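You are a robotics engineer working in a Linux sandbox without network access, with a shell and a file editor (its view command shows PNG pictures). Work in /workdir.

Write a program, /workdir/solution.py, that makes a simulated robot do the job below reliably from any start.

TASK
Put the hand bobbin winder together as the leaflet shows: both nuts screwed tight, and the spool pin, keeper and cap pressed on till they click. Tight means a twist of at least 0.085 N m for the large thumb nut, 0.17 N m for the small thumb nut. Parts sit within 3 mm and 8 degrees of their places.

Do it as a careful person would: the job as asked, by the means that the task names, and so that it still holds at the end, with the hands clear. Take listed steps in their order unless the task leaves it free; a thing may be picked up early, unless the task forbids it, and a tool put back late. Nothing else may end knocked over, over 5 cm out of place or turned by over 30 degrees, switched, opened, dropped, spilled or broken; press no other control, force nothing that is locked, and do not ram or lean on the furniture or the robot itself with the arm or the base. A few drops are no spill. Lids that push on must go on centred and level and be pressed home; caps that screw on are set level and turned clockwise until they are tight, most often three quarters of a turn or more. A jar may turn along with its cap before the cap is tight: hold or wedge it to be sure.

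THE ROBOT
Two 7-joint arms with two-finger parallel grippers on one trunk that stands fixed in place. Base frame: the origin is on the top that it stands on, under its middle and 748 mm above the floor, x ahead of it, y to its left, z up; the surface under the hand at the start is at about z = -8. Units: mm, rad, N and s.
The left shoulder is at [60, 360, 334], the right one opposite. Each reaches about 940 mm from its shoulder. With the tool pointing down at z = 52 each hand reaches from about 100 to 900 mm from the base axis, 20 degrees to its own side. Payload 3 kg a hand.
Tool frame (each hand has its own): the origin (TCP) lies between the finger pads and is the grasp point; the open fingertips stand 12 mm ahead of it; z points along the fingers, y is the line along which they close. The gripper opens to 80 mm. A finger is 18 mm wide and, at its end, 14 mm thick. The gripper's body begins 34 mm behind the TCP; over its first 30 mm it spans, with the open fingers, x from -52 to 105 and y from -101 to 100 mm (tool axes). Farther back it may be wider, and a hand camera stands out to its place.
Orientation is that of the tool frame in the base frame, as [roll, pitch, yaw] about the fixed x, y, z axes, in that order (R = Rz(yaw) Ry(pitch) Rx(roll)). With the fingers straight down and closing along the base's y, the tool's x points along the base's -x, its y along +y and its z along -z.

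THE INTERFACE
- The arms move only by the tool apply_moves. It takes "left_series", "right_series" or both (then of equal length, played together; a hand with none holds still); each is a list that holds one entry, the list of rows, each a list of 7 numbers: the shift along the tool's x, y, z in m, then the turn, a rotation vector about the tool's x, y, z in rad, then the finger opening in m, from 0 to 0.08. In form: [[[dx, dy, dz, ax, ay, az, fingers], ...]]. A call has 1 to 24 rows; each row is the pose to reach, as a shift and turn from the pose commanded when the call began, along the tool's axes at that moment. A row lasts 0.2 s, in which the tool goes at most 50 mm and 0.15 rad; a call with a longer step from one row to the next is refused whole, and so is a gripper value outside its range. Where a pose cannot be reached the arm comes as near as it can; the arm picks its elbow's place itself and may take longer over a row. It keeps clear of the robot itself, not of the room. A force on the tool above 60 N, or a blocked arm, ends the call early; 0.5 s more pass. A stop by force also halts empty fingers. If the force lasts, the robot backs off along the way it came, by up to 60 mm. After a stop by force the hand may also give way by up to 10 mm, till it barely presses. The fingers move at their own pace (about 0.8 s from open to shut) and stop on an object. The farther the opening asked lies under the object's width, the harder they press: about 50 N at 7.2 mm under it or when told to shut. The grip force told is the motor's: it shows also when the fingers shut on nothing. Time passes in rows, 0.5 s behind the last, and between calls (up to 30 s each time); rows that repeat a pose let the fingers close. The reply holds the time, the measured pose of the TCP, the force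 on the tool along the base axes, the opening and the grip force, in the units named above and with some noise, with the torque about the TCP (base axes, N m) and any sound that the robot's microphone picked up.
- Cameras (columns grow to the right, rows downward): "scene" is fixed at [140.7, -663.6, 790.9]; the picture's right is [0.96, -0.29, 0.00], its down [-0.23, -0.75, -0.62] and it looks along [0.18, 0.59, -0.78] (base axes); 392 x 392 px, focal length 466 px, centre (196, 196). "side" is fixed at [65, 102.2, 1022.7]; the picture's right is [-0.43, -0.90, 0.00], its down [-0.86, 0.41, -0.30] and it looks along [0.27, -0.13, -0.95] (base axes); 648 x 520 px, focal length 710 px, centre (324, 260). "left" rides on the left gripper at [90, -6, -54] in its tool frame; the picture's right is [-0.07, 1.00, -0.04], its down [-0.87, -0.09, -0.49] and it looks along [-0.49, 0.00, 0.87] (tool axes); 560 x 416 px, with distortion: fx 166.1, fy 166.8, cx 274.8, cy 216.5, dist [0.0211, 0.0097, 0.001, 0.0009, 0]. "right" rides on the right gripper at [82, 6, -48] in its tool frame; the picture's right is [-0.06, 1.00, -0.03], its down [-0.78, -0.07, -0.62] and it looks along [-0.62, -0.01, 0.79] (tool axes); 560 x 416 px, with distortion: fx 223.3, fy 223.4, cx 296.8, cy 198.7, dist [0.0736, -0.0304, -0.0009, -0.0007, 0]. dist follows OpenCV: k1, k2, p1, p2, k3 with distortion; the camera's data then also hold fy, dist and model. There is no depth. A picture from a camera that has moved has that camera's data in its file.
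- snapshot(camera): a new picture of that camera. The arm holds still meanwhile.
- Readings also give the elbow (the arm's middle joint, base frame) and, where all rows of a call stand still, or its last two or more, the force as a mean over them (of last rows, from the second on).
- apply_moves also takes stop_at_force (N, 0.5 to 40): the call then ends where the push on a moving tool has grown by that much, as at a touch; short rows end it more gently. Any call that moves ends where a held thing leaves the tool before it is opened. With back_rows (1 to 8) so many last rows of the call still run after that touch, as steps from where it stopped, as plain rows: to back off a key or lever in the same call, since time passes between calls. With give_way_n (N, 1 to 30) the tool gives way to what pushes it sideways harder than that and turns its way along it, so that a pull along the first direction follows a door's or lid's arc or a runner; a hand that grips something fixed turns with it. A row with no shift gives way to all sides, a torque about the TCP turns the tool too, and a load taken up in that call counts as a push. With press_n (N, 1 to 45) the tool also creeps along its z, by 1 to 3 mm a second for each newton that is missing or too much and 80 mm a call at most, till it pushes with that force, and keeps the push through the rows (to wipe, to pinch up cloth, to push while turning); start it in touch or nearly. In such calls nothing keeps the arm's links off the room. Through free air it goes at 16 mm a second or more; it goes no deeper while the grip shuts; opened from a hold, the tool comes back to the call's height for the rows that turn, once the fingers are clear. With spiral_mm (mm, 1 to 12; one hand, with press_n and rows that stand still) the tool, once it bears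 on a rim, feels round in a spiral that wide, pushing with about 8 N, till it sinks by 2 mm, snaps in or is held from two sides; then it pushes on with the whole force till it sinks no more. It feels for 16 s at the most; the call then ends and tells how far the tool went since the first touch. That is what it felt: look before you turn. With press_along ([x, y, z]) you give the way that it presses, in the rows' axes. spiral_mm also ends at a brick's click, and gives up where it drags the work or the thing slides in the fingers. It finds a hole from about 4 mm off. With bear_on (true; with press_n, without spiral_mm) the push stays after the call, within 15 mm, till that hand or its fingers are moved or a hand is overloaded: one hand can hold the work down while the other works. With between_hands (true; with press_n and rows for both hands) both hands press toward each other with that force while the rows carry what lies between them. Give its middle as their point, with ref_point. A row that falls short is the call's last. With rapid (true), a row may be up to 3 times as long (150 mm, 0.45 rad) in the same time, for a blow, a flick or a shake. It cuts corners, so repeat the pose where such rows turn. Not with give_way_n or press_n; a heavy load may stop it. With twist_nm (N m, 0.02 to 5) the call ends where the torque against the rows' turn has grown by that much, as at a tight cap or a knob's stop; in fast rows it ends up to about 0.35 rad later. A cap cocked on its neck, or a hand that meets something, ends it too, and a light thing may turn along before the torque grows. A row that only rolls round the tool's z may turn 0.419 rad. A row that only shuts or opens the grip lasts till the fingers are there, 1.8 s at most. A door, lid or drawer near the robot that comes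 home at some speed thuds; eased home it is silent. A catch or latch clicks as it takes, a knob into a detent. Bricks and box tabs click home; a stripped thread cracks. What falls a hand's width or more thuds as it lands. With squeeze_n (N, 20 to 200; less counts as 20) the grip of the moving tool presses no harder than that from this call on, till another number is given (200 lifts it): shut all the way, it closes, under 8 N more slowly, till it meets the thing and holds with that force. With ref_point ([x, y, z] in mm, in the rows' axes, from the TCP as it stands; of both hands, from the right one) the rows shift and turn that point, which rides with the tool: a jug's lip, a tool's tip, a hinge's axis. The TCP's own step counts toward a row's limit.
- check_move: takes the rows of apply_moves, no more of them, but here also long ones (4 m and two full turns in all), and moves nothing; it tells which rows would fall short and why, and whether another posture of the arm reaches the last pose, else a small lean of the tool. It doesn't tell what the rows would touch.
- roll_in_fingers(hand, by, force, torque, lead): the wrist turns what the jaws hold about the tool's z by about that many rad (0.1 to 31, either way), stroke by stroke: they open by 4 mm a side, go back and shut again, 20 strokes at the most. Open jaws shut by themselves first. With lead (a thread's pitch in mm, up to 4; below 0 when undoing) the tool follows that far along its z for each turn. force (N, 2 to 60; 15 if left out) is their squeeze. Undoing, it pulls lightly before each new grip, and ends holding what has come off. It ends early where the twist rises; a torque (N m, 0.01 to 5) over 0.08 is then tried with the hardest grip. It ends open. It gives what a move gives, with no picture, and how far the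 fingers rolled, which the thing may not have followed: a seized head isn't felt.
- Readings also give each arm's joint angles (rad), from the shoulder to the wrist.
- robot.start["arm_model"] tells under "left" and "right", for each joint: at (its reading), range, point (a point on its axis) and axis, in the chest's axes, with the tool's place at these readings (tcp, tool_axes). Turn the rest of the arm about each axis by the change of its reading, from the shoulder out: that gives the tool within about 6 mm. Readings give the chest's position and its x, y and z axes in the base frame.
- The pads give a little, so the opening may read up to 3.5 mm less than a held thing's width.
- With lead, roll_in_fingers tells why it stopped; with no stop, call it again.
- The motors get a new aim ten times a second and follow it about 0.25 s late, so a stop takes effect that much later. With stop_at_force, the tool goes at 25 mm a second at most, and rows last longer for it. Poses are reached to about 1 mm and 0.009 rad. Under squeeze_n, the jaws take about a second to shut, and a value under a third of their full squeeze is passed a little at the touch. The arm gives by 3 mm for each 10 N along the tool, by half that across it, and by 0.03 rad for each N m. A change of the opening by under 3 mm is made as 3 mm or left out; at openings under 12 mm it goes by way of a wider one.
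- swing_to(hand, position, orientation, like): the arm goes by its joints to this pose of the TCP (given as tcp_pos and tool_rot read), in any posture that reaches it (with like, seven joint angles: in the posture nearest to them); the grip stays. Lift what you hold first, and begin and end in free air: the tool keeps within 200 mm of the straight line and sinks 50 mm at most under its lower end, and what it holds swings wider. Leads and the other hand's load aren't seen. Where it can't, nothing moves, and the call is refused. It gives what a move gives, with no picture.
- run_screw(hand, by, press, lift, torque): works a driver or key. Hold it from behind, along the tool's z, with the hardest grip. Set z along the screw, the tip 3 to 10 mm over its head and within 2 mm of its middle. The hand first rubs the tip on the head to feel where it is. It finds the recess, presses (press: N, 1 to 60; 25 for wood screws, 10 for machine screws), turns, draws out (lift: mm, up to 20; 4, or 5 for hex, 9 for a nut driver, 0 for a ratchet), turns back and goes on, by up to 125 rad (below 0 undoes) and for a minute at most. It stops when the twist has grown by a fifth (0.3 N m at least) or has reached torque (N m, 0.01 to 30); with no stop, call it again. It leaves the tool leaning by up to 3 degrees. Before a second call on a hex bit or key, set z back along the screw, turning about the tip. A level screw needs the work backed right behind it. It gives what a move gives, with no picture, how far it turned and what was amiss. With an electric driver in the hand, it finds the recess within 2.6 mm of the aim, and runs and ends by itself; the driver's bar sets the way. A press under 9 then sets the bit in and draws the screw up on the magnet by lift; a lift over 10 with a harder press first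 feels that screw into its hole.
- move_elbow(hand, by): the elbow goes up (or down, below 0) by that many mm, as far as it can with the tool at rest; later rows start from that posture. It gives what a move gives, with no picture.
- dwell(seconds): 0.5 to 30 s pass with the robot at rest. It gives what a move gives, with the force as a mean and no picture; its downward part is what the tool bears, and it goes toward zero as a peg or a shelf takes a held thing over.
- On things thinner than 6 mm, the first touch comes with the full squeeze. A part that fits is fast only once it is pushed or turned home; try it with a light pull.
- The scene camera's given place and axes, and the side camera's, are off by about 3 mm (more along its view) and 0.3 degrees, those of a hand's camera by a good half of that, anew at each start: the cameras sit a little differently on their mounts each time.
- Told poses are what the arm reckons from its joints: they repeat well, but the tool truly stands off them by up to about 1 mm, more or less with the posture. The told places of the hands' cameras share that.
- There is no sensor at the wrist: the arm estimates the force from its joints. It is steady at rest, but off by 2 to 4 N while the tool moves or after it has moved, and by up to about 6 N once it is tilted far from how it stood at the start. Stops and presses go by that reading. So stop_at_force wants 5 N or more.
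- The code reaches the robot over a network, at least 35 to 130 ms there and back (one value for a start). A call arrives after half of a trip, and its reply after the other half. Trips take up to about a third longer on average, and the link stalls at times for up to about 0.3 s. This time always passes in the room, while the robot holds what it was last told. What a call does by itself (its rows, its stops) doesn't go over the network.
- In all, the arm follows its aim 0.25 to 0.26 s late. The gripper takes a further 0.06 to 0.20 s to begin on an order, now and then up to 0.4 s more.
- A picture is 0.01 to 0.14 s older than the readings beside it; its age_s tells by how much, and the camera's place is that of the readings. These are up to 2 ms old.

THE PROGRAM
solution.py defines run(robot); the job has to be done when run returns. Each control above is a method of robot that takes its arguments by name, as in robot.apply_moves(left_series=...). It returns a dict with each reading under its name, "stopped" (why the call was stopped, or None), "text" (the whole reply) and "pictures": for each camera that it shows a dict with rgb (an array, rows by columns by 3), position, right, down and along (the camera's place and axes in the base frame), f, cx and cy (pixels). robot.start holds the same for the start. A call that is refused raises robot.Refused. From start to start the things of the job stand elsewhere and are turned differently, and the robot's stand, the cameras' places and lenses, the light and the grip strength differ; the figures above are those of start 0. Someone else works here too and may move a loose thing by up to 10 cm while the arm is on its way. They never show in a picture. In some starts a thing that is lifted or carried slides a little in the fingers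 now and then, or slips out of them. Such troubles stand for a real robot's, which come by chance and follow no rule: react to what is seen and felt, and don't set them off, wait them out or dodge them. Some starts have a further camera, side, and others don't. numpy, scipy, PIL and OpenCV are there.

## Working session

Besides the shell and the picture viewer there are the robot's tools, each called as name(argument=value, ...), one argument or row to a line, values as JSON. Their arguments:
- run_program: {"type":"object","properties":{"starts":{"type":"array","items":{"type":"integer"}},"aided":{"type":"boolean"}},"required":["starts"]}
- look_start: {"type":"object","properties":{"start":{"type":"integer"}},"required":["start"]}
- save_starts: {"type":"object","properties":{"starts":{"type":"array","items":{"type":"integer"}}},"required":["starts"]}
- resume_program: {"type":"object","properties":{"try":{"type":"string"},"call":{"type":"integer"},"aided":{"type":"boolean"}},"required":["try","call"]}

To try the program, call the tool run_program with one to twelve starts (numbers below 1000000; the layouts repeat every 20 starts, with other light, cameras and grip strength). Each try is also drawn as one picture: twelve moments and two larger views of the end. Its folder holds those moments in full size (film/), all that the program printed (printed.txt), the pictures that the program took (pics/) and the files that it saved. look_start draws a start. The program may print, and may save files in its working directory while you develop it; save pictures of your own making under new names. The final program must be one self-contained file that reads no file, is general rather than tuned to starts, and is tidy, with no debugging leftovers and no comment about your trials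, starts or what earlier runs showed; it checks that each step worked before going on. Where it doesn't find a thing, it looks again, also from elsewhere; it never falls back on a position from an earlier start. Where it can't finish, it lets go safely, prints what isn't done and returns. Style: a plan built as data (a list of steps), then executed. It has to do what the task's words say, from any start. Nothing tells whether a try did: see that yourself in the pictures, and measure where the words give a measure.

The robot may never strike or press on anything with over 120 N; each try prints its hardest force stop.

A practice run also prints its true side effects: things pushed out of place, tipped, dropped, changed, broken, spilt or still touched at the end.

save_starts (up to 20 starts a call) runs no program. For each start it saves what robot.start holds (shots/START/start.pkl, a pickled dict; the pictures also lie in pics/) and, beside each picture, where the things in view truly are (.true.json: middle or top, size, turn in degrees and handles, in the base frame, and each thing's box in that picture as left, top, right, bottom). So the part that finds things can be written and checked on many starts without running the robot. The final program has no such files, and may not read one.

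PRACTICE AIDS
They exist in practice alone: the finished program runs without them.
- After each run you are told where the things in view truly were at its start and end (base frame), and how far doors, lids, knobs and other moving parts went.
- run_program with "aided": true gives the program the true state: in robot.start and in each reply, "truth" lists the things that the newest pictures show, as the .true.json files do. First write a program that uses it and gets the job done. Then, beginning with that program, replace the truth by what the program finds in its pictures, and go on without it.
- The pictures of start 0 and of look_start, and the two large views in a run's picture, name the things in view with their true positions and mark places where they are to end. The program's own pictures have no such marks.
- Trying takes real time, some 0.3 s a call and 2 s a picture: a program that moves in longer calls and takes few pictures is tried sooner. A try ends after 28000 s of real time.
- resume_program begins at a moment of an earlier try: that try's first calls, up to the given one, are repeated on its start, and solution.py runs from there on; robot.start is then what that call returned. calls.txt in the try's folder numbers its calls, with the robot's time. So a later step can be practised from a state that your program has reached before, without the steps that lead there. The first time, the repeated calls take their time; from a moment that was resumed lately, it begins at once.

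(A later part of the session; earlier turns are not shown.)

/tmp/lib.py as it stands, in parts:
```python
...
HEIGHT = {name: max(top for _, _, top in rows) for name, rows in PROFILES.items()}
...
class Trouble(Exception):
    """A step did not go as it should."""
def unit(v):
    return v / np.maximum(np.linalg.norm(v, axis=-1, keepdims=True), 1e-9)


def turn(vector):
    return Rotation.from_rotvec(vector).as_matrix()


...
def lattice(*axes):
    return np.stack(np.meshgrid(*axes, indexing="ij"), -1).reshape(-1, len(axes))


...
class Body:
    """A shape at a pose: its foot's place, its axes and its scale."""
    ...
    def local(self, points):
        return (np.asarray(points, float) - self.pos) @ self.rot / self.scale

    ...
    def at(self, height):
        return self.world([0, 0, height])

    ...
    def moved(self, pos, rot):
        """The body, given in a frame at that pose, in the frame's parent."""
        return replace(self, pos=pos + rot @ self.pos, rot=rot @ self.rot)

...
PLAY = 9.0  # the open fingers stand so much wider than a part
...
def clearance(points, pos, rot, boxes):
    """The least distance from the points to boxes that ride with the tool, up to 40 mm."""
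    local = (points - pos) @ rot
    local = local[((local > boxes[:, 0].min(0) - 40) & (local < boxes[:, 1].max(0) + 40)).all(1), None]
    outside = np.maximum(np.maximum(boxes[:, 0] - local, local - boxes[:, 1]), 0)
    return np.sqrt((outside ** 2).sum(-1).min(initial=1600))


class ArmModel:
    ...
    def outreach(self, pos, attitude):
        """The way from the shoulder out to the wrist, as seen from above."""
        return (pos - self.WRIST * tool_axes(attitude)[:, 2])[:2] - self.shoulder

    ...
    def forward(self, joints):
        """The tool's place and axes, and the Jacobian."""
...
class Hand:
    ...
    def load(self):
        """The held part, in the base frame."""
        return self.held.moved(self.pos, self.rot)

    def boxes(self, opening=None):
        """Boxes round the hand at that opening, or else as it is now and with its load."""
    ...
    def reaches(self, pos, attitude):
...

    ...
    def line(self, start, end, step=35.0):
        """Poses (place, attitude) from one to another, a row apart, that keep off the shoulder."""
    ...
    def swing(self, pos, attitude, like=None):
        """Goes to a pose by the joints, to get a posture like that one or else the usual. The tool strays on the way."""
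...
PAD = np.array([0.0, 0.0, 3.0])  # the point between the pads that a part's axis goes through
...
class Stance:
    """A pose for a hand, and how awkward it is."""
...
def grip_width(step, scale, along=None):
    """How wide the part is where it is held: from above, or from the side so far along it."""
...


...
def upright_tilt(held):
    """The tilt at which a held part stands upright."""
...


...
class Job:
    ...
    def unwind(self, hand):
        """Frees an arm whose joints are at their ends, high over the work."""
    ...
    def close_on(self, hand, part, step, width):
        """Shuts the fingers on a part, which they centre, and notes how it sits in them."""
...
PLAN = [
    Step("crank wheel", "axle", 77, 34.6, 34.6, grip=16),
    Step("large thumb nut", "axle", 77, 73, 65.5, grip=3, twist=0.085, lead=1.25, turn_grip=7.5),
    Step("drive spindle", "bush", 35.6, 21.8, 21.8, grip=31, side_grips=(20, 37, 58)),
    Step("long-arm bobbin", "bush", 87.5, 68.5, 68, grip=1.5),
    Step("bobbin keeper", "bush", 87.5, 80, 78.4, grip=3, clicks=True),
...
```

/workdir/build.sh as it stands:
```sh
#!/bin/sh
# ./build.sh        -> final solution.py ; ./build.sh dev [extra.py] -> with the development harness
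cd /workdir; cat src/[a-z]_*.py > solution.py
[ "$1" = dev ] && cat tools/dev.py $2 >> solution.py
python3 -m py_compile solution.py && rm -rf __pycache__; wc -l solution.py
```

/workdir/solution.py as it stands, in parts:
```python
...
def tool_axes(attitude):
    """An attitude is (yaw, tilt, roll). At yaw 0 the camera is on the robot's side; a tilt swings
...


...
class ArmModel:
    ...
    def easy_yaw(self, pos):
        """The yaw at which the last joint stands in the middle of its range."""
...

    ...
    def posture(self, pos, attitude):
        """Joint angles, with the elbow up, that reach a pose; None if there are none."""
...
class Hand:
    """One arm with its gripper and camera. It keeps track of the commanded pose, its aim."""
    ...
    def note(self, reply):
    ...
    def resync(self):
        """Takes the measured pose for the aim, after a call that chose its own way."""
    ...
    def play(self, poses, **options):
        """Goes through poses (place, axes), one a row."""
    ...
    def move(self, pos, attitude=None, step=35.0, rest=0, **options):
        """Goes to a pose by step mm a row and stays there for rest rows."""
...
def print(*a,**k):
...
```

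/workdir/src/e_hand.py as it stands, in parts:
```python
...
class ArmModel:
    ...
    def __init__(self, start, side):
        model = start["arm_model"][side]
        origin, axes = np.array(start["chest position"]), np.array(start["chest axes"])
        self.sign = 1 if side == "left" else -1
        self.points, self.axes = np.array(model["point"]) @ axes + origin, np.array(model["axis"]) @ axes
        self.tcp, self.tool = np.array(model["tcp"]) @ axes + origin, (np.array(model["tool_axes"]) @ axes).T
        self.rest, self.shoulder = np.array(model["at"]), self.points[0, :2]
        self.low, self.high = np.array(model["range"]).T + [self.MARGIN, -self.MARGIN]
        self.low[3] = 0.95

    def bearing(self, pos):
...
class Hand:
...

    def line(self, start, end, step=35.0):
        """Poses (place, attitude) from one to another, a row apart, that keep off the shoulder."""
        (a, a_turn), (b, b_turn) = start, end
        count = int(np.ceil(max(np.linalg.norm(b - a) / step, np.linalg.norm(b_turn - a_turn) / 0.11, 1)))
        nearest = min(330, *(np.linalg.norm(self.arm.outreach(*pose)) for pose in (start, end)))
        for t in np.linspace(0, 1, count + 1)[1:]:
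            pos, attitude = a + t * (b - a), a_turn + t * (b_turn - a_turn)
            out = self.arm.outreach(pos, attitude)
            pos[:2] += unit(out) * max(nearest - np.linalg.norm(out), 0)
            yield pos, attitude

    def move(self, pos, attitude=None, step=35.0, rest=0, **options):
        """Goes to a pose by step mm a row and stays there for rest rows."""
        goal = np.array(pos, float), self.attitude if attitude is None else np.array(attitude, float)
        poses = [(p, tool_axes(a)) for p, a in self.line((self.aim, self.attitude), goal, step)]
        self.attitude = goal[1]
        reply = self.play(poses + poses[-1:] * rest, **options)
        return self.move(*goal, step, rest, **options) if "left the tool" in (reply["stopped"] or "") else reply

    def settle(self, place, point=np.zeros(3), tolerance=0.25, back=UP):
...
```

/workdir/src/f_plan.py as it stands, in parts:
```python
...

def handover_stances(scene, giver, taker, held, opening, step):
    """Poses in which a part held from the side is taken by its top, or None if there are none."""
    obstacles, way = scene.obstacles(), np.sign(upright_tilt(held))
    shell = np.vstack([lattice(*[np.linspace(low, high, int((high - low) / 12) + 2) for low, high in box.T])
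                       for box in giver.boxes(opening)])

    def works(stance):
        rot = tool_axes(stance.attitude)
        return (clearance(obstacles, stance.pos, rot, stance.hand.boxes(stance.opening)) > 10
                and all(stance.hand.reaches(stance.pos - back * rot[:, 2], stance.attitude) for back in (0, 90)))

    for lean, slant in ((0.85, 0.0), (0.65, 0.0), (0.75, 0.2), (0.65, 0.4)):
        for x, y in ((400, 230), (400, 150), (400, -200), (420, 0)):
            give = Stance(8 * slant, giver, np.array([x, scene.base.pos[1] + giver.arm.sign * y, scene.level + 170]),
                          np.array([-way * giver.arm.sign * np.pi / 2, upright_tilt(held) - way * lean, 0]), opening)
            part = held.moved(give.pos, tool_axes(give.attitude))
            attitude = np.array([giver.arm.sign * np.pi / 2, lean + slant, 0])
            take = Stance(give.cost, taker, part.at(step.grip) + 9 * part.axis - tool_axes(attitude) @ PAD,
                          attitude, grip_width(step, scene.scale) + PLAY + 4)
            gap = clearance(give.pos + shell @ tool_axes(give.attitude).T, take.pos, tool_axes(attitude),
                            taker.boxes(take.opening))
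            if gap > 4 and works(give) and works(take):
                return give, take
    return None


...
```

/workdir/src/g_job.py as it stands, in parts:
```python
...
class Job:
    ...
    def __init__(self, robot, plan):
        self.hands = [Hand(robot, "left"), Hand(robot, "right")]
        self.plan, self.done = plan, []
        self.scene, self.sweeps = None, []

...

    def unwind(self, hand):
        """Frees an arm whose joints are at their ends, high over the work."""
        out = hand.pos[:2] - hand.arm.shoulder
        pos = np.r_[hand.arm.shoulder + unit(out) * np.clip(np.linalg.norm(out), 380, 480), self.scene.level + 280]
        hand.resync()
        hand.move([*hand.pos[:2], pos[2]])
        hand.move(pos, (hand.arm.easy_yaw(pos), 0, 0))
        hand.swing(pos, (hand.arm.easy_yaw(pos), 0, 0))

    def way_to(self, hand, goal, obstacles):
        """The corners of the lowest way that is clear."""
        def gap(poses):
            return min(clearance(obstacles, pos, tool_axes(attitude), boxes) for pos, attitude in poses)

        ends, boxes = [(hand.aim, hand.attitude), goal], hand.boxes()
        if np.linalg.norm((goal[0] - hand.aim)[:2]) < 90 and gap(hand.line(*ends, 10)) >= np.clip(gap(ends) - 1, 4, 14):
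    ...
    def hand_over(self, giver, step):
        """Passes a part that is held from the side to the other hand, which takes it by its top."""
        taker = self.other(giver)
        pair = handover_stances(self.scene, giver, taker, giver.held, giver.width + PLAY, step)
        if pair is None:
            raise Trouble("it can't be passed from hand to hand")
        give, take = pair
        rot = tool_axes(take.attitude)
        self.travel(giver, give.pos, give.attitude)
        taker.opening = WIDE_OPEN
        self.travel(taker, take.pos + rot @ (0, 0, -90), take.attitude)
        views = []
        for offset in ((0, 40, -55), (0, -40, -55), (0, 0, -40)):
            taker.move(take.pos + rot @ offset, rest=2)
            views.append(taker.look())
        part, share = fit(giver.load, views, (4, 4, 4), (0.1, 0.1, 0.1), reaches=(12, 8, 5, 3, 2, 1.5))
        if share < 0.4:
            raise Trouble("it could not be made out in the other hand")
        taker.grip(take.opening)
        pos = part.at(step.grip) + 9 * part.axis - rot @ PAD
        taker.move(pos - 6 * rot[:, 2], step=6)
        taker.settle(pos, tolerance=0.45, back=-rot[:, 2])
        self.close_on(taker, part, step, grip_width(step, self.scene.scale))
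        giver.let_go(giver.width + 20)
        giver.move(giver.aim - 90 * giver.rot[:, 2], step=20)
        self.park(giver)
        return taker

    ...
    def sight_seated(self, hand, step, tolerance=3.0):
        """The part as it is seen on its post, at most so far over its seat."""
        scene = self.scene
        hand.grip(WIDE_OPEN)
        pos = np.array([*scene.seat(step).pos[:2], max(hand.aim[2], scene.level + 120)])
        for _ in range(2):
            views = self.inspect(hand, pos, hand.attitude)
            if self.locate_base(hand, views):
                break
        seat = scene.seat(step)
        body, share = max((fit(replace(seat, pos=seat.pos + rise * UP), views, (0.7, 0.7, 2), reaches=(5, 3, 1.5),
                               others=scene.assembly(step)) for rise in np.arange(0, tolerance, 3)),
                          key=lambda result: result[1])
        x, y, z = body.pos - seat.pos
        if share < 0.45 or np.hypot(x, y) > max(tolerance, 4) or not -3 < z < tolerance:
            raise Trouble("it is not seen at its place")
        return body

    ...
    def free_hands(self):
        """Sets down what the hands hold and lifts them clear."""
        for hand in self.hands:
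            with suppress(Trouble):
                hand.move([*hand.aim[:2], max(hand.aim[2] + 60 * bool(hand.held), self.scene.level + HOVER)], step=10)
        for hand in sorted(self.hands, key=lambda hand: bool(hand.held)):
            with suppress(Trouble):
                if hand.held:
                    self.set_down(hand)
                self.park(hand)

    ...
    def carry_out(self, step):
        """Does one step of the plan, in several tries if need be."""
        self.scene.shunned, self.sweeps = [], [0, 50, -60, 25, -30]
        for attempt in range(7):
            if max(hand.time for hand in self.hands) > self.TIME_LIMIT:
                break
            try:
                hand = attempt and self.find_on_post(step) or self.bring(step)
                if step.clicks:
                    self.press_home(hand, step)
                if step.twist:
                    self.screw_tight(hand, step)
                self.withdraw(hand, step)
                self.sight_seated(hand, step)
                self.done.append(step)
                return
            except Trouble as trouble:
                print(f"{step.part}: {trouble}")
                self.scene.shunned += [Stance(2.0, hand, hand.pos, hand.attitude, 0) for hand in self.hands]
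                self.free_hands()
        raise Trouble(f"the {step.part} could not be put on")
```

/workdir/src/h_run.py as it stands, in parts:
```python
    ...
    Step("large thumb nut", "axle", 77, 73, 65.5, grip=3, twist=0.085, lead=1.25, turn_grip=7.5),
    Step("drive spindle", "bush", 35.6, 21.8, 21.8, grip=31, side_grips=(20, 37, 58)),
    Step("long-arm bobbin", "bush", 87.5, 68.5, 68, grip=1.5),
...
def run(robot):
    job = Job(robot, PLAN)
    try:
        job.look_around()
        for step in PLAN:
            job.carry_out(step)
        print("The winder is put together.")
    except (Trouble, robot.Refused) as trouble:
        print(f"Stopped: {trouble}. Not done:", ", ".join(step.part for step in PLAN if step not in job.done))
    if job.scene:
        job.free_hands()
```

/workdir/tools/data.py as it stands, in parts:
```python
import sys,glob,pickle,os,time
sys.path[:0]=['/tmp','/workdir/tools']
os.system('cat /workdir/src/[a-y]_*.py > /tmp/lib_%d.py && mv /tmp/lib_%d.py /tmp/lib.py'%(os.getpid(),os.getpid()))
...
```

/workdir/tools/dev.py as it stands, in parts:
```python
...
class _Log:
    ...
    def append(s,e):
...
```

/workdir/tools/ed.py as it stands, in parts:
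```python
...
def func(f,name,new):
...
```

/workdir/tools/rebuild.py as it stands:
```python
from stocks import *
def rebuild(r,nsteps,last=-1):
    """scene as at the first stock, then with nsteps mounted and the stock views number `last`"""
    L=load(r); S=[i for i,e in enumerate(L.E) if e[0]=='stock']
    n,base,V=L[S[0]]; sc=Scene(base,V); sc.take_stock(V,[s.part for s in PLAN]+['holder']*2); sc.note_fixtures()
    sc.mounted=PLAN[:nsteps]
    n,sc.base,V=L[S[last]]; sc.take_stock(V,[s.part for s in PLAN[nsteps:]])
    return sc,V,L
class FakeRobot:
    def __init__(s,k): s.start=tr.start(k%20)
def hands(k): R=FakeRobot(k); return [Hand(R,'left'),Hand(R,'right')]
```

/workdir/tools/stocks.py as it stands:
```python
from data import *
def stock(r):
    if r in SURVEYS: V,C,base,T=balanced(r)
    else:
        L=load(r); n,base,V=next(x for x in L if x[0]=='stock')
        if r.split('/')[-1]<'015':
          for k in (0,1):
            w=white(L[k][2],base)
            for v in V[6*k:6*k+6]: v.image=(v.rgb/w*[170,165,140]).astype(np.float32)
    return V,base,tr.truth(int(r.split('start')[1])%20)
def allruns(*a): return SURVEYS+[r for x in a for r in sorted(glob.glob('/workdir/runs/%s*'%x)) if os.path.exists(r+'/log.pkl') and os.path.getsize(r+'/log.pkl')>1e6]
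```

```bash
cd /workdir && sed -n '/STEP spool pin/,/STEP large/p' runs/031_start113/dev.txt | sed 's/  */ /g' | cut -c1-250 | sed -n '23,60p' | grep -v "^ 29[0-2]\|^ 289"
```

```text
 232 #134 swing_to left [360.0, 620.5, 290.0] F [0.8, -0.6, 1.0] M -0.04 w 79.6 
 236 #136 swing_to right [360.8, -618.3, 290.3] F [-2.0, -1.3, -1.0] M -0.04 w 80.1 
 243 #138 swing_to right [470.2, -80.3, 194.6] F [-3.1, -0.3, 0.3] M -0.11 w 80.1 
 256 #151 stock 5 12 of 12 [('nk wheel', 487, -124, 19), ('m bobbin', 481, 369, 11), ('pool cap', 500, -271, 13), ('n keeper', 414, -283, 11), ('humb nut', 494, -313, 11), ('ge spool', 500, 184, 35), ('ion disc', 381, 318, 19), ('ion disc', 378, 385,
 260 #152 swing_to right [360.4, -619.8, 289.8] F [-3.1, 0.6, -0.8] M -0.14 w 80.1 
 263 #153 swing_to left [360.5, 620.7, 290.2] F [-0.5, -0.7, 0.9] M 0.0 w 79.6 
 268 #155 swing_to left [427.5, 327.4, 139.7] F [0.1, -0.5, 1.7] M 0.02 w 79.6 
 271 #161 follow 6 spool pin [424.4 322.2 17.71] [-0.29 0.27 0.01] ax [ 0.46 0.86 -0.21] q 0.75 TRUE-est [-0.1 0.5 -0.7] tilt 102
 271 #161 stance left [427.09 328.04 19.37] [1.08 0. 0. ] cost 1.5
 280 #166 apply_moves left {'squeeze_n': 200.0} [426.9, 328.3, 18.9] F [1.1, 0.1, 0.5] M -0.01 w 4.2 
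 280 #166 held [52.59 -0. -8.47] tilt 1.777
 288 #169 apply_moves left [404.5, 300.5, 165.1] F [0.8, -0.7, 0.3] M -0.12 w 4.2 left hand out of reach, approached as far as the arm can: row 1 (row 1: joint 5, 6 at its end (1 is at the shoulder); short by 5.0 mm and 0.07 rad)
 288 #169 off aim left [ 4.5 2.25 -9.29] [404.5 300.5 165.1] [-1.57 0.93 0. ] [-1.41 0.8 1.1 2.38 -2.85 -0.57 1.1 ]
 293 #174 apply_moves left [418.4, 294.2, 215.1] F [0.2, -0.5, 1.0] M -0.02 w 4.2 left hand out of reach, approached as far as the arm can: row 2 (row 2: joint 5, 6 at its end (1 is at the shoulder); short by 7.0 mm and 0.052 rad)
 293 #174 PRINT spool pin: the left arm fell short of its goal
 294 #175 apply_moves left [418.0, 293.7, 217.6] F [-0.8, -0.1, 1.1] M 0.05 w 4.2 left hand out of reach, approached as far as the arm can: row 1 (row 1: joint 5, 6 at its end (1 is at the shoulder); short by 6.0 mm and 0.0 rad)
 298 #177 apply_moves left [353.0, 29.3, 173.3] F [-0.7, 2.5, 0.0] M 0.0 w 4.2 left hand out of reach, approached as far as the arm can: row 9 (row 9: joint 5, 6 at its end (1 is at the shoulder); short by 34.0 mm and 0.07 rad)
 298 #178 apply_moves left [352.2, 30.3, 181.0] F [0.4, -1.3, 0.4] M 0.01 w 4.2 left hand out of reach, approached as far as the arm can: row 1 (row 1: joint 5, 6 at its end (1 is at the shoulder); short by 21.0 mm and 0.017 rad)
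 299 #179 apply_moves left [351.2, 30.9, 182.0] F [0.5, 0.4, 1.0] M -0.02 w 4.2 left hand out of reach, approached as far as the arm can: row 1 (row 1: joint 5, 6 at its end (1 is at the shoulder); short by 34.0 mm and 0.087 rad)
 300 #180 apply_moves left [348.8, 19.7, 178.8] F [1.4, 1.6, -1.0] M 0.0 w 4.2 left hand out of reach, approached as far as the arm can: row 1 (row 1: joint 5, 6 at its end (1 is at the shoulder); short by 23.0 mm and 0.052 rad)
 301 #181 apply_moves left [347.5, 20.5, 185.5] F [0.5, 1.0, -0.9] M -0.07 w 4.2 left hand out of reach, approached as far as the arm can: row 1 (row 1: joint 5, 6 at its end (1 is at the shoulder); short by 20.0 mm and 0.017 rad)
 302 #182 apply_moves left [347.5, 20.5, 185.4] F [0.6, 0.9, -0.7] M -0.08 w 4.2 left hand out of reach, approached as far as the arm can: row 1 (row 1: joint 5, 6 at its end (1 is at the shoulder); short by 32.0 mm and 0.087 rad)
 304 #183 apply_moves left [347.5, 20.5, 186.0] F [2.0, -0.2, 0.2] M -0.07 w 80.1 heard: thud
 309 #184 swing_to left [347.5, 20.4, 185.7] F [0.7, -2.2, 0.3] M 0.04 w 80.1 
 313 #186 INHAND true-kin (tool) [ 34.3 -121.9 192.6] tilt 102 kin 128
 315 #188 INHAND true-kin (tool) [ -83.1 -120.3 137.4] tilt 102 kin 128
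 317 #190 INHAND true-kin (tool) [ -83.4 -300.1 137.7] tilt 102 kin 128
 318 #192 INHAND true-kin (tool) [ 34.3 -300.7 194. ] tilt 102 kin 128
 322 #194 swing_to left [469.6, 489.8, 195.0] F [2.0, -1.3, 0.9] M -0.12 w 80.1 
 323 #196 INHAND true-kin (tool) [ 36.6 -480.6 195.7] tilt 102 kin 128
 325 #198 INHAND true-kin (tool) [ -80.4 -481.4 138.4] tilt 102 kin 128
 328 #200 swing_to left [359.8, 620.4, 289.9] F [2.2, 0.2, 1.9] M -0.11 w 80.1 
 332 #202 swing_to right [360.4, -619.2, 289.8] F [-1.3, -0.4, -0.3] M -0.03 w 80.1 
 338 #204 swing_to right [470.5, -129.7, 195.0] F [-3.4, -2.4, -1.4] M -0.29 w 80.1 
```

```bash
cd /workdir; sed -n '168,176p' runs/031_start113/calls.txt | cut -c1-150; cat src/[a-g]_*.py > solution.py; cat >> solution.py <<'E'
def run(robot):
    np.set_printoptions(precision=2,suppress=True)
    h=Hand(robot,'left'); print(h.pos,h.attitude,h.joints); h.opening=0
    def sw(pos,att):
        like=h.arm.posture(pos,att); print('swing',pos,att,like)
        try:
            h.note(robot.swing_to(hand='left',position=pos.tolist(),like=like.tolist(),orientation=Rotation.from_matrix(tool_axes(att)).as_euler('xyz').tolist())); h.resync(); print('ok',h.pos,h.joints,h.width); return True
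        except robot.Refused as e: print('REFUSED',e)
    pos=np.array([434,295,285.])
    if sw(pos,(h.arm.easy_yaw(pos),0,0)): return
    if sw(pos,h.attitude): return
    if sw(h.pos,h.attitude): return
    h.move(h.pos,(h.attitude[0],0,0)); print(h.pos,h.joints); h.resync()
    if sw(pos,(h.arm.easy_yaw(pos),0,0)): return
E
```

```text
168 287.4 s apply_moves
169 288.1 s apply_moves
170 288.9 s apply_moves
171 290.2 s apply_moves
172 291.5 s apply_moves
173 292.3 s apply_moves
174 293.3 s apply_moves
175 294.1 s apply_moves
176 294.9 s apply_moves
```

resume_program(
  try="031_start113",
  call=171,
  aided=true,
)

```text
start 113: the program ran to its end; ended at 291 s after 5 calls; force stops 0; side effects: handwinder pin is still touched; picture: runs/032_start113/film.png
truly, at the start (base frame, mm): crank wheel middle [487.0, -124.0, 22.0], turned 0.0 degrees; drive spindle middle [443.0, 152.0, 36.0], turned -2.0 degrees; long-arm bobbin middle [480.0, 369.0, 10.0], turned -72.0 degrees; tension disc middle [380.0, 318.0, 19.0], turned -84.0 degrees; tension disc middle [377.0, 385.0, 19.0], turned -84.0 degrees; tension spring middle [456.0, 453.0, 12.0], turned 100.0 degrees; large spool middle [500.0, 184.0, 34.0], turned -43.0 degrees; large thumb nut middle [316.0, -298.0, 11.0], turned 24.0 degrees; bobbin keeper middle [414.0, -283.0, 12.0], turned -9.0 degrees; small thumb nut middle [494.0, -314.0, 11.0], turned 162.0 degrees; spool pin middle [424.0, 433.0, 17.0], turned -22.0 degrees; spool cap middle [500.0, -272.0, 13.0], turned -68.0 degrees; bobbin winder leaflet middle [666.0, 76.0, 128.0], turned -88.0 degrees; project board middle [391.0, 69.0, 9.0], turned -87.0 degrees; winder base middle [358.0, 68.0, 42.0], turned -87.0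 degrees
truly, at the end (base frame, mm): crank wheel middle [487.0, -124.0, 22.0], turned 0.0 degrees; drive spindle middle [443.0, 152.0, 36.0], turned -2.0 degrees; long-arm bobbin middle [480.0, 369.0, 10.0], turned -72.0 degrees; tension disc middle [380.0, 318.0, 19.0], turned -84.0 degrees; tension disc middle [377.0, 385.0, 19.0], turned -84.0 degrees; tension spring middle [456.0, 453.0, 12.0], turned 100.0 degrees; large spool middle [500.0, 184.0, 34.0], turned -43.0 degrees; large thumb nut middle [316.0, -298.0, 11.0], turned 24.0 degrees; bobbin keeper middle [414.0, -283.0, 12.0], turned -9.0 degrees; small thumb nut middle [494.0, -314.0, 11.0], turned 162.0 degrees; spool pin middle [421.0, 301.0, 210.0], turned -26.0 degrees; spool cap middle [500.0, -272.0, 13.0], turned -68.0 degrees; winder base middle [358.0, 68.0, 42.0], turned -87.0 degrees; project board middle [391.0, 69.0, 9.0], turned -87.0 degrees; bobbin winder leaflet middle [666.0, 76.0, 128.0], turned -88.0 degrees; laundry tub middle [631.0, -826.0, 28.0], turned -83.0 degrees
[422.8 297.  215.7] [-1.22  0.53  0.01] [-1.48  0.37  1.38  2.39 -2.84 -0.57  1.54]
swing [434. 295. 285.] (np.float64(-0.9574786394418062), 0, 0) [ 0.17 -0.46  0.    2.67  0.    0.93 -0.79]
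REFUSED it found no way there; nothing moved
swing [434. 295. 285.] [-1.22  0.53  0.01] [ 0.02 -0.54  0.    2.8   0.72  0.8  -1.69]
REFUSED it found no way there; nothing moved
swing [422.8 297.  215.7] [-1.22  0.53  0.01] [ 0.06 -0.4   0.    2.88  0.9   0.63 -1.9 ]
REFUSED it found no way there; nothing moved
[422.5 296.6 214.4] [-1.46  0.34  1.37  2.38 -2.84 -0.57  1.55]
swing [434. 295. 285.] (np.float64(-0.9574786394418062), 0, 0) [ 0.17 -0.46  0.    2.67  0.    0.93 -0.79]
REFUSED it found no way there; nothing moved
```

```bash
cd /workdir && ./py <<'E'
from rebuild import *
h=hands(113)[0]
for q0 in ([-1.48,0.37,1.38,2.39,-2.84,-0.57,1.54],[-1.41,0.8,1.1,2.38,-2.85,-0.57,1.1]):
  q0=np.array(q0); p0=h.arm.forward(q0)[0]; print(p0)
  R=[]
  for r in (380,480,600):
   for z in (220,285,400):
    for b in (-0.8,-0.2,0.7):
     for dy in (-1.2,0,1.2):
      pos=np.r_[h.arm.shoulder+r*np.array([np.cos(b),np.sin(b)]),z]; like=h.arm.posture(pos,(h.arm.easy_yaw(pos)+dy,0,0))
      if like is None: continue
      P=np.array([h.arm.forward(q)[0] for q in np.linspace(q0,like,21)]); d=unit(pos-p0); s=np.clip((P-p0)@d,0,np.linalg.norm(pos-p0))
      R.append((round(np.linalg.norm(P-p0-s[:,None]*d,axis=1).max()),round(min(p0[2],z)-P[:,2].min()),r,z,b,dy))
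  print(sorted(R)[:8],len(R),sum(a<200 and b<50 for a,b,*_ in R))
  pos=np.array([434,295,285.]); like=h.arm.posture(pos,(h.arm.easy_yaw(pos),0,0))
  for q in np.linspace(q0,like,6): p,R,_=h.arm.forward(q); print(q,p,R[:,2])
E
```

```text
[421.74 296.43 215.12]
[(68, 1, 600, 220, -0.2, -1.2), (68, 1, 600, 220, -0.2, 0), (68, 1, 600, 220, -0.2, 1.2), (75, 11, 480, 220, -0.2, -1.2), (75, 11, 480, 220, -0.2, 0), (75, 11, 480, 220, -0.2, 1.2), (93, 0, 600, 285, -0.2, -1.2), (93, 0, 600, 285, -0.2, 0)] 81 66
[-1.48  0.37  1.38  2.39 -2.84 -0.57  1.54] [421.74 296.43 215.12] [ 0.18 -0.48 -0.86]
[-1.15  0.2   1.1   2.45 -2.27 -0.27  1.07] [489.64 249.3  197.38] [ 0.42 -0.34 -0.84]
[-0.82  0.04  0.83  2.5  -1.7   0.03  0.61] [551.05 271.59 206.58] [ 0.58  0.   -0.81]
[-0.49 -0.13  0.55  2.56 -1.14  0.33  0.14] [564.05 321.64 245.82] [ 0.52  0.32 -0.79]
[-0.16 -0.29  0.28  2.61 -0.57  0.63 -0.32] [516.64 343.78 276.82] [ 0.28  0.36 -0.89]
[ 0.17 -0.46  0.    2.67  0.    0.93 -0.79] [434.   295.   284.84] [ 0. -0. -1.]
[405.44 300.81 165.85]
[(118, 57, 480, 220, -0.2, -1.2), (118, 57, 480, 220, -0.2, 0), (118, 57, 480, 220, -0.2, 1.2), (121, 56, 380, 220, -0.2, -1.2), (121, 56, 380, 220, -0.2, 0), (121, 56, 380, 220, -0.2, 1.2), (129, 57, 600, 220, -0.2, -1.2), (129, 57, 600, 220, -0.2, 0)] 81 27
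[-1.41  0.8   1.1   2.38 -2.85 -0.57  1.1 ] [405.44 300.81 165.85] [ 0.14 -0.76 -0.64]
[-1.09  0.55  0.88  2.44 -2.28 -0.27  0.72] [470.08 269.7  131.66] [ 0.31 -0.51 -0.8 ]
[-0.78  0.3   0.66  2.49 -1.71  0.03  0.35] [528.63 304.11 123.98] [ 0.42 -0.08 -0.91]
[-0.46  0.04  0.44  2.55 -1.14  0.33 -0.03] [548.96 353.15 174.35] [ 0.37  0.29 -0.88]
[-0.14 -0.21  0.22  2.61 -0.57  0.63 -0.41] [511.55 360.02 240.3 ] [ 0.2   0.35 -0.92]
[ 0.17 -0.46  0.    2.67  0.    0.93 -0.79] [434.   295.   284.84] [ 0. -0. -1.]
```

```bash
cd /workdir && cat src/[a-g]_*.py > solution.py; cat >> solution.py <<'E'
def run(robot):
    np.set_printoptions(precision=2,suppress=True)
    h=Hand(robot,'left'); h.opening=0
    def sw(pos,att):
        like=h.arm.posture(pos,att)
        try:
            h.note(robot.swing_to(hand='left',position=pos.tolist(),like=like.tolist(),orientation=Rotation.from_matrix(tool_axes(att)).as_euler('xyz').tolist())); h.resync(); print('ok',h.pos,h.joints,h.width); return True
        except robot.Refused as e: print('REFUSED',pos)
    pos=np.array([434,295,285.]); att=(h.arm.easy_yaw(pos),0,0)
    Q=np.linspace(h.joints,h.arm.posture(pos,att),31)[1:]
    for k in range(0,30,6):
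        h.play([h.arm.forward(q)[:2] for q in Q[k:k+6]]); print(h.pos-h.aim,h.joints)
    h.resync()
    if sw(pos,att): return
    for pos in ([360,620,290.],[600,250,400.],[400,300,450.]):
        pos=np.array(pos)
        if sw(pos,(h.arm.easy_yaw(pos),0,0)): return
E
```

```text
(no output)
```

resume_program(
  try="031_start113",
  call=171,
  aided=true,
)

```text
start 113: the program ran to its end; ended at 300 s after 6 calls; force stops 0; side effects: handwinder pin is still touched; picture: runs/033_start113/film.png
truly, at the start (base frame, mm): crank wheel middle [487.0, -124.0, 22.0], turned 0.0 degrees; drive spindle middle [443.0, 152.0, 36.0], turned -2.0 degrees; long-arm bobbin middle [480.0, 369.0, 10.0], turned -72.0 degrees; tension disc middle [380.0, 318.0, 19.0], turned -84.0 degrees; tension disc middle [377.0, 385.0, 19.0], turned -84.0 degrees; tension spring middle [456.0, 453.0, 12.0], turned 100.0 degrees; large spool middle [500.0, 184.0, 34.0], turned -43.0 degrees; large thumb nut middle [316.0, -298.0, 11.0], turned 24.0 degrees; bobbin keeper middle [414.0, -283.0, 12.0], turned -9.0 degrees; small thumb nut middle [494.0, -314.0, 11.0], turned 162.0 degrees; spool pin middle [424.0, 433.0, 17.0], turned -22.0 degrees; spool cap middle [500.0, -272.0, 13.0], turned -68.0 degrees; bobbin winder leaflet middle [666.0, 76.0, 128.0], turned -88.0 degrees; project board middle [391.0, 69.0, 9.0], turned -87.0 degrees; winder base middle [358.0, 68.0, 42.0], turned -87.0 degrees
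truly, at the end (base frame, mm): crank wheel middle [487.0, -124.0, 22.0], turned 0.0 degrees; drive spindle middle [443.0, 152.0, 36.0], turned -2.0 degrees; long-arm bobbin middle [480.0, 369.0, 10.0], turned -72.0 degrees; tension disc middle [380.0, 318.0, 19.0], turned -84.0 degrees; tension disc middle [377.0, 385.0, 19.0], turned -84.0 degrees; tension spring middle [456.0, 453.0, 12.0], turned 100.0 degrees; large spool middle [500.0, 184.0, 34.0], turned -43.0 degrees; large thumb nut middle [316.0, -298.0, 11.0], turned 24.0 degrees; bobbin keeper middle [414.0, -283.0, 12.0], turned -9.0 degrees; small thumb nut middle [494.0, -314.0, 11.0], turned 162.0 degrees; spool pin middle [430.0, 300.0, 283.0], turned 72.0 degrees; spool cap middle [500.0, -272.0, 13.0], turned -68.0 degrees; winder base middle [358.0, 68.0, 42.0], turned -87.0 degrees; project board middle [391.0, 69.0, 9.0], turned -87.0 degrees; bobbin winder leaflet middle [666.0, 76.0, 128.0], turned -88.0 degrees; laundry tub middle [631.0, -826.0, 28.0], turned -83.0 degrees
[ 0.14  0.27 -0.42] [-1.17  0.24  1.16  2.4  -2.48 -0.26  1.29]
[ 0.06  0.39 -0.22] [ 0.1   0.03 -0.09  2.49 -1.71  0.01  0.63]
[-0.03  0.21 -0.69] [ 0.14 -0.11 -0.06  2.54 -1.22  0.4   0.19]
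[ 0.01  0.04 -1.02] [ 0.22 -0.28 -0.1   2.59 -0.71  0.69 -0.22]
[-0.1  -0.5  -0.64] [ 0.42 -0.47 -0.25  2.67 -0.13  0.94 -0.68]
ok [434.1 294.9 285.2] [ 0.18 -0.46 -0.01  2.67 -0.    0.94 -0.78] 4.2
```

```bash
cd /workdir; python3 - <<'E'
import sys; sys.path.insert(0,'/workdir/tools'); from ed import *
sub('e','        self.low[3] = 0.95\n','        self.low[[3, 5]] = 0.95, 0.15  # neither the elbow nor the wrist is to go straight\n')
func('e','line','''    def line(self, start, end, step=35.0):
        """Poses (place, attitude) from one to another, a row apart, that keep off the shoulder.

        A long turn is made upright, since a tilted hand could take the wrist over its dead point.
        """
        def blend(t):
            return a_turn * np.maximum(1 - t * ease, 0) + b_turn * np.maximum(1 - (1 - t) * ease, 0)

        (a, a_turn), (b, b_turn) = start, end
        ease = np.maximum(abs(b_turn[0] - a_turn[0]) * np.array([0, 1, 1]), 1)
        swept = 10 * np.linalg.norm(np.diff(blend(np.linspace(0, 1, 11)[:, None]), axis=0), axis=1).max()
        count = int(np.ceil(max(np.linalg.norm(b - a) / step, swept / 0.11, 1)))
        nearest = min(330, *(np.linalg.norm(self.arm.outreach(*pose)) for pose in (start, end)))
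        for t in np.linspace(0, 1, count + 1)[1:]:
            pos, attitude = a + t * (b - a), blend(t)
            out = self.arm.outreach(pos, attitude)
            pos[:2] += unit(out) * max(nearest - np.linalg.norm(out), 0)
            yield pos, attitude
''')
func('g','unwind','''    def unwind(self, hand):
        """Frees an arm whose joints are at their ends: high over the work, they turn back to the usual posture."""
        out = hand.pos[:2] - hand.arm.shoulder
        pos = np.r_[hand.arm.shoulder + unit(out) * np.clip(np.linalg.norm(out), 380, 480), self.scene.level + 280]
        attitude = (hand.arm.easy_yaw(pos), 0, 0)
        hand.resync()
        hand.move([*hand.pos[:2], pos[2]])
        hand.resync()
        usual = hand.arm.posture(pos, attitude)
        if usual is not None:
            way = np.linspace(hand.joints, usual, int(abs(usual - hand.joints).sum() / 0.06) + 2)
            hand.play([hand.arm.forward(joints)[:2] for joints in way])
            hand.resync()
            hand.swing(pos, attitude)
''')
func('f','handover_stances','''def free_end(held, step):
    """How far along a part that one hand holds from the side the other hand's pads can take it."""
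    return max(step.grip + 9, held.local(PAD)[2] + 27)


def handover_stances(scene, giver, taker, held, opening, step):
    """Poses in which a part held from the side is taken by its top, or None if there are none."""
    def works(stance):
        rot = tool_axes(stance.attitude)
        return (clearance(obstacles, stance.pos, rot, stance.hand.boxes(stance.opening)) > 10
                and all(stance.hand.reaches(stance.pos - back * rot[:, 2], stance.attitude) for back in (0, 90)))

    along = free_end(held, step)
    if along > HEIGHT[step.part]:
        return None
    obstacles, way = scene.obstacles(), np.sign(upright_tilt(held))
    shell = np.vstack([lattice(*[np.linspace(low, high, int((high - low) / 12) + 2) for low, high in box.T])
                       for box in giver.boxes(opening)])
    for lean, slant in ((0.85, 0.0), (0.65, 0.0), (0.75, 0.2), (0.65, 0.4)):
        for x, y in ((400, 230), (400, 150), (400, -200), (420, 0)):
            give = Stance(8 * slant, giver, np.array([x, scene.base.pos[1] + giver.arm.sign * y, scene.level + 170]),
                          np.array([-way * giver.arm.sign * np.pi / 2, upright_tilt(held) - way * lean, 0]), opening)
            part = held.moved(give.pos, tool_axes(give.attitude))
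            attitude = np.array([giver.arm.sign * np.pi / 2, lean + slant, 0])
            take = Stance(give.cost, taker, part.at(along) - tool_axes(attitude) @ PAD,
                          attitude, grip_width(step, scene.scale, along) + PLAY + 4)
            gap = clearance(give.pos + shell @ tool_axes(give.attitude).T, take.pos, tool_axes(attitude),
                            taker.boxes(take.opening))
            if gap > 4 and works(give) and works(take):
                return give, take
    return None
''')
sub('g','pos = part.at(step.grip) + 9 * part.axis - rot @ PAD','pos = part.at(free_end(giver.held, step)) - rot @ PAD')
sub('g','self.close_on(taker, part, step, grip_width(step, self.scene.scale))','self.close_on(taker, part, step, take.opening - PLAY - 4)')
sub('h','side_grips=(20, 37, 58)','side_grips=(18, 35, 58)')
sub('g','''        if share < 0.45 or np.hypot(x, y)''','''        least = 0.36 if step in scene.mounted else 0.5  # less will do where it was felt to go on
        if share < least or np.hypot(x, y)''')
sub('g','''            try:
                hand = attempt and''','''            try:
                if any(hand.held for hand in self.hands):
                    raise Trouble("it could not be set down")
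                hand = attempt and''')
sub('g','''            except Trouble as trouble:
                print(f"{step.part}: {trouble}")''','''            except self.mishaps as trouble:
                print(f"{step.part}: {trouble}")''')
sub('g','''        self.plan, self.done = plan, []
''','''        self.mishaps = Trouble, robot.Refused
        self.plan, self.done = plan, []
''')
sub('g','''            with suppress(Trouble):
                hand.move([*hand.aim[:2], max(hand.aim[2] + 60''','''            with suppress(*self.mishaps):
                hand.move([*hand.aim[:2], max(hand.aim[2] + 60''')
sub('g','''            with suppress(Trouble):
                if hand.held:''','''            with suppress(*self.mishaps):
                if hand.held:''')
sub('h','except (Trouble, robot.Refused) as trouble','except job.mishaps as trouble')
E
./py <<'E'
from rebuild import *
for k in (18,9):
  sc=pickle.load(open('v/scenes/%d.pkl'%k,'rb')); H=hands(k)
  for n,along in ((2,18),(2,35),(9,56),(10,14)):
    st=PLAN[n]; sc.mounted=PLAN[:n]; out=[]
    for g,t in (H,):
      for ut in (1.3,1.57,1.77,1.9,-1.6,-1.77,-2.1,-2.35):
        rot=turn([0,np.pi+ut,0]); held=Body(st.part,PAD-along*sc.scale*rot[:,2],rot,sc.scale)
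        r=handover_stances(sc,g,t,held,grip_width(st,sc.scale,along)+PLAY,st)
        out.append('%d/%.1f'%((r[0].pos[1]-sc.base.pos[1])*g.arm.sign,r[0].cost) if r else '--')
    print(k,st.part[-7:],along,*out)
# row limits and wrist bend along random lines
rng=np.random.default_rng(0); h=H[0]; worst=[]
def rp():
    while 1:
        p=np.array([rng.uniform(230,560),rng.uniform(-200,480),rng.uniform(130,200)]); a=np.array([h.arm.easy_yaw(p)+rng.uniform(-2.6,2.6),rng.choice([0,0,-0.15,-0.3,-0.45,-0.6,0.15,0.9]),0])
        if h.reaches(p,a): return p,a
for i in range(300):
    s,e=rp(),rp(); W=[s]+list(h.line(s,e)); Q=[h.arm.posture(*w) for w in W[::2]]
    worst.append((max(np.linalg.norm(a[0]-b[0]) for a,b in zip(W,W[1:])),max(Rotation.from_matrix(tool_axes(a[1]).T@tool_axes(b[1])).magnitude() for a,b in zip(W,W[1:])),sum(q is None for q in Q)))
w=np.array(worst); print(np.sort(w[:,0])[-5:],w[:,1].max(),(w[:,2]>0).mean())
E
./py < tools/planreg.py
```

```text
18 spindle 18 230/1.6 230/0.0 230/0.0 230/0.0 230/3.2 230/1.6 230/0.0 230/0.0
18 spindle 35 230/1.6 230/0.0 230/0.0 230/0.0 230/3.2 230/1.6 230/0.0 230/0.0
18 ool pin 56 230/1.6 230/0.0 230/0.0 230/0.0 230/3.2 230/1.6 230/0.0 230/0.0
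18 e spool 14 230/1.6 230/0.0 230/0.0 230/0.0 150/3.2 230/1.6 230/0.0 230/0.0
9 spindle 18 230/1.6 230/0.0 230/0.0 230/0.0 230/3.2 230/1.6 230/0.0 230/0.0
9 spindle 35 230/1.6 230/0.0 230/0.0 230/0.0 230/3.2 230/1.6 230/0.0 230/0.0
9 ool pin 56 230/1.6 230/0.0 230/0.0 230/0.0 230/3.2 230/1.6 230/0.0 230/0.0
9 e spool 14 230/1.6 230/0.0 230/0.0 230/0.0 230/3.2 230/1.6 230/0.0 230/0.0
[34.71 34.72 34.9  34.96 37.4 ] 0.1280202215836156 0.02
 0 l 1.9  l 3.9. l 1.8  r 2.2  r 1.4  l 3.6. l 3.4. r 2.9. l 1.7  l 3.7  l 1.4  r 2.9. 5
 1 l 1.6  l 1.3  r 1.8  l 2.2  r 1.4  r 4.5. r 4.7: r 4.2. l 3.0. l 2.4  l 1.4  l 2.2  6
 2 r 1.3  l 2.3  r 1.8  l 1.4  l 3.0. l 4.3. l 4.2: r 3.0. r 1.3  r 1.7  l 1.3  l 2.4  5
 3 l 1.9  r 5.2  r 1.6  r 2.4  r 1.5  r 4.1. r 4.3  r 3.2. l 2.0  l 1.1  r 1.4  l 2.4  4
 4 r 1.4  l 1.4  l 1.6  l 1.9  l 2.9. l 3.5. l 3.7. r 3.1. l 2.9. r 1.6  l 1.4  r 1.5  5
 5 r 1.3  r 3.2. l 1.8  l 2.9. r 1.3  l 3.2. l 3.3. l 3.3. l 2.2  l 0.7  r 1.3  r 2.9. 6
 6 r 1.4  r 1.3  l 1.8  r 2.9. r 2.0  l 4.5* r 4.0: r 2.9. l 1.4  l 1.5  l 1.4  l 2.3  5
 7 l 2.1  l 3.1  l 1.6  r 2.9. l 3.9. l 3.4. l 3.4. r 2.8  l 1.3  r 1.5  r 1.5  r 3.3. 7
 8 l 2.0  l 3.7  l 2.4  r 2.9. l 2.4  r 4.4. r 4.1. r 4.2. r 1.8  l 1.7. l 1.3  l 4.0. 6
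 9 l 2.3  r 2.9. r 1.6  r 1.4  r 1.9  r 4.1: r 4.1: r 3.0. r 1.7  r 2.0  l 1.4  r 1.3  5
10 l 2.1  r 1.3  l 1.8  r 1.9  l 2.0  r 4.2: r 4.3: l 2.0  r 2.9. l 1.4  l 1.3  r 1.3  3
11 l 1.9  r 2.9. r 1.9  r 2.3  r 1.3  l 4.5: l 4.2: l 3.1. l 3.2  l 1.4  l 1.4  l 2.3  4
12 r 1.3  l 2.1  r 1.7  l 4.2* r 1.3  r 4.4. r 4.7. r 3.2. r 2.9. r 5.8. l 1.4  l 1.4  5
13 r 1.4  l 2.1  l 1.9  l 3.0. l 2.2  l 4.5* l 4.2. l 3.1. r 1.4  l 1.4  l 1.3  r 1.6  4
14 l 2.2  l 2.0  r 1.7  r 3.0. r 1.3  r 4.2: r 4.1: r 3.3. r 1.9  l 1.3  l 1.4  r 3.5: 3
15 l 2.1  l 2.5  r 2.2  l 2.1  r 2.2  r 4.0. r 4.3. l 3.9. r 5.7. r 1.6  l 1.4  r 2.9. 4
16 r 1.3  l 1.6  r 1.7  r 2.0  l 2.9. l 4.6* r 4.3: r 3.0. l 2.2  l 1.6  l 1.4  r 1.3  4
17 l 1.7  l 2.4  l 1.8  l 2.9. l 1.7  l 4.4: l 4.2: l 3.2. l 2.2  l 2.3  l 1.3  l 1.6  4
18 r 1.3  r 3.7. l 1.8  r 2.3  r 3.7  l 3.5. l 3.5. l 3.2. r 2.9. l 1.4  l 1.3  l 2.0  4
19 l 2.3  r 2.9. r 2.0  r 2.0  r 2.1  r 4.0: l 3.9. r 2.9. l 2.0  l 1.6  l 1.4  r 3.6: 4
```

```bash
cd /workdir && ./py <<'E'
from rebuild import *
h=hands(0)[0]; h.arm.low[5]=-0.46
for z in (10,40,80,140,200):
    print(z,[ (lambda q: None if q is None else round(float(q[5]),2))(h.arm.posture(np.array([60+d,360,z]),(-0.8,0,0))) for d in (250,280,320,360,400,450,500,560,650,740)])
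E
```

```text
10 [None, None, -0.08, 0.0, 0.08, 0.18, 0.27, 0.38, 0.57, 0.82]
40 [None, None, 0.02, 0.09, 0.16, 0.24, 0.33, 0.44, 0.62, 0.85]
80 [None, None, 0.18, 0.23, 0.27, 0.34, 0.41, 0.51, 0.68, 0.9]
140 [None, None, 0.43, 0.44, 0.46, 0.5, 0.56, 0.63, 0.78, 0.98]
200 [None, None, 0.69, 0.66, 0.66, 0.67, 0.71, 0.77, 0.89, 1.09]
```

```bash
cd /workdir && python3 - <<'E'
import sys; sys.path.insert(0,'/workdir/tools'); from ed import *
sub('e','        self.low[[3, 5]] = 0.95, 0.15  # neither the elbow nor the wrist is to go straight\n','        self.low[3] = 0.95  # the elbow is not to go straight\n')
E
./build.sh dev
```

```text
1711 solution.py
```

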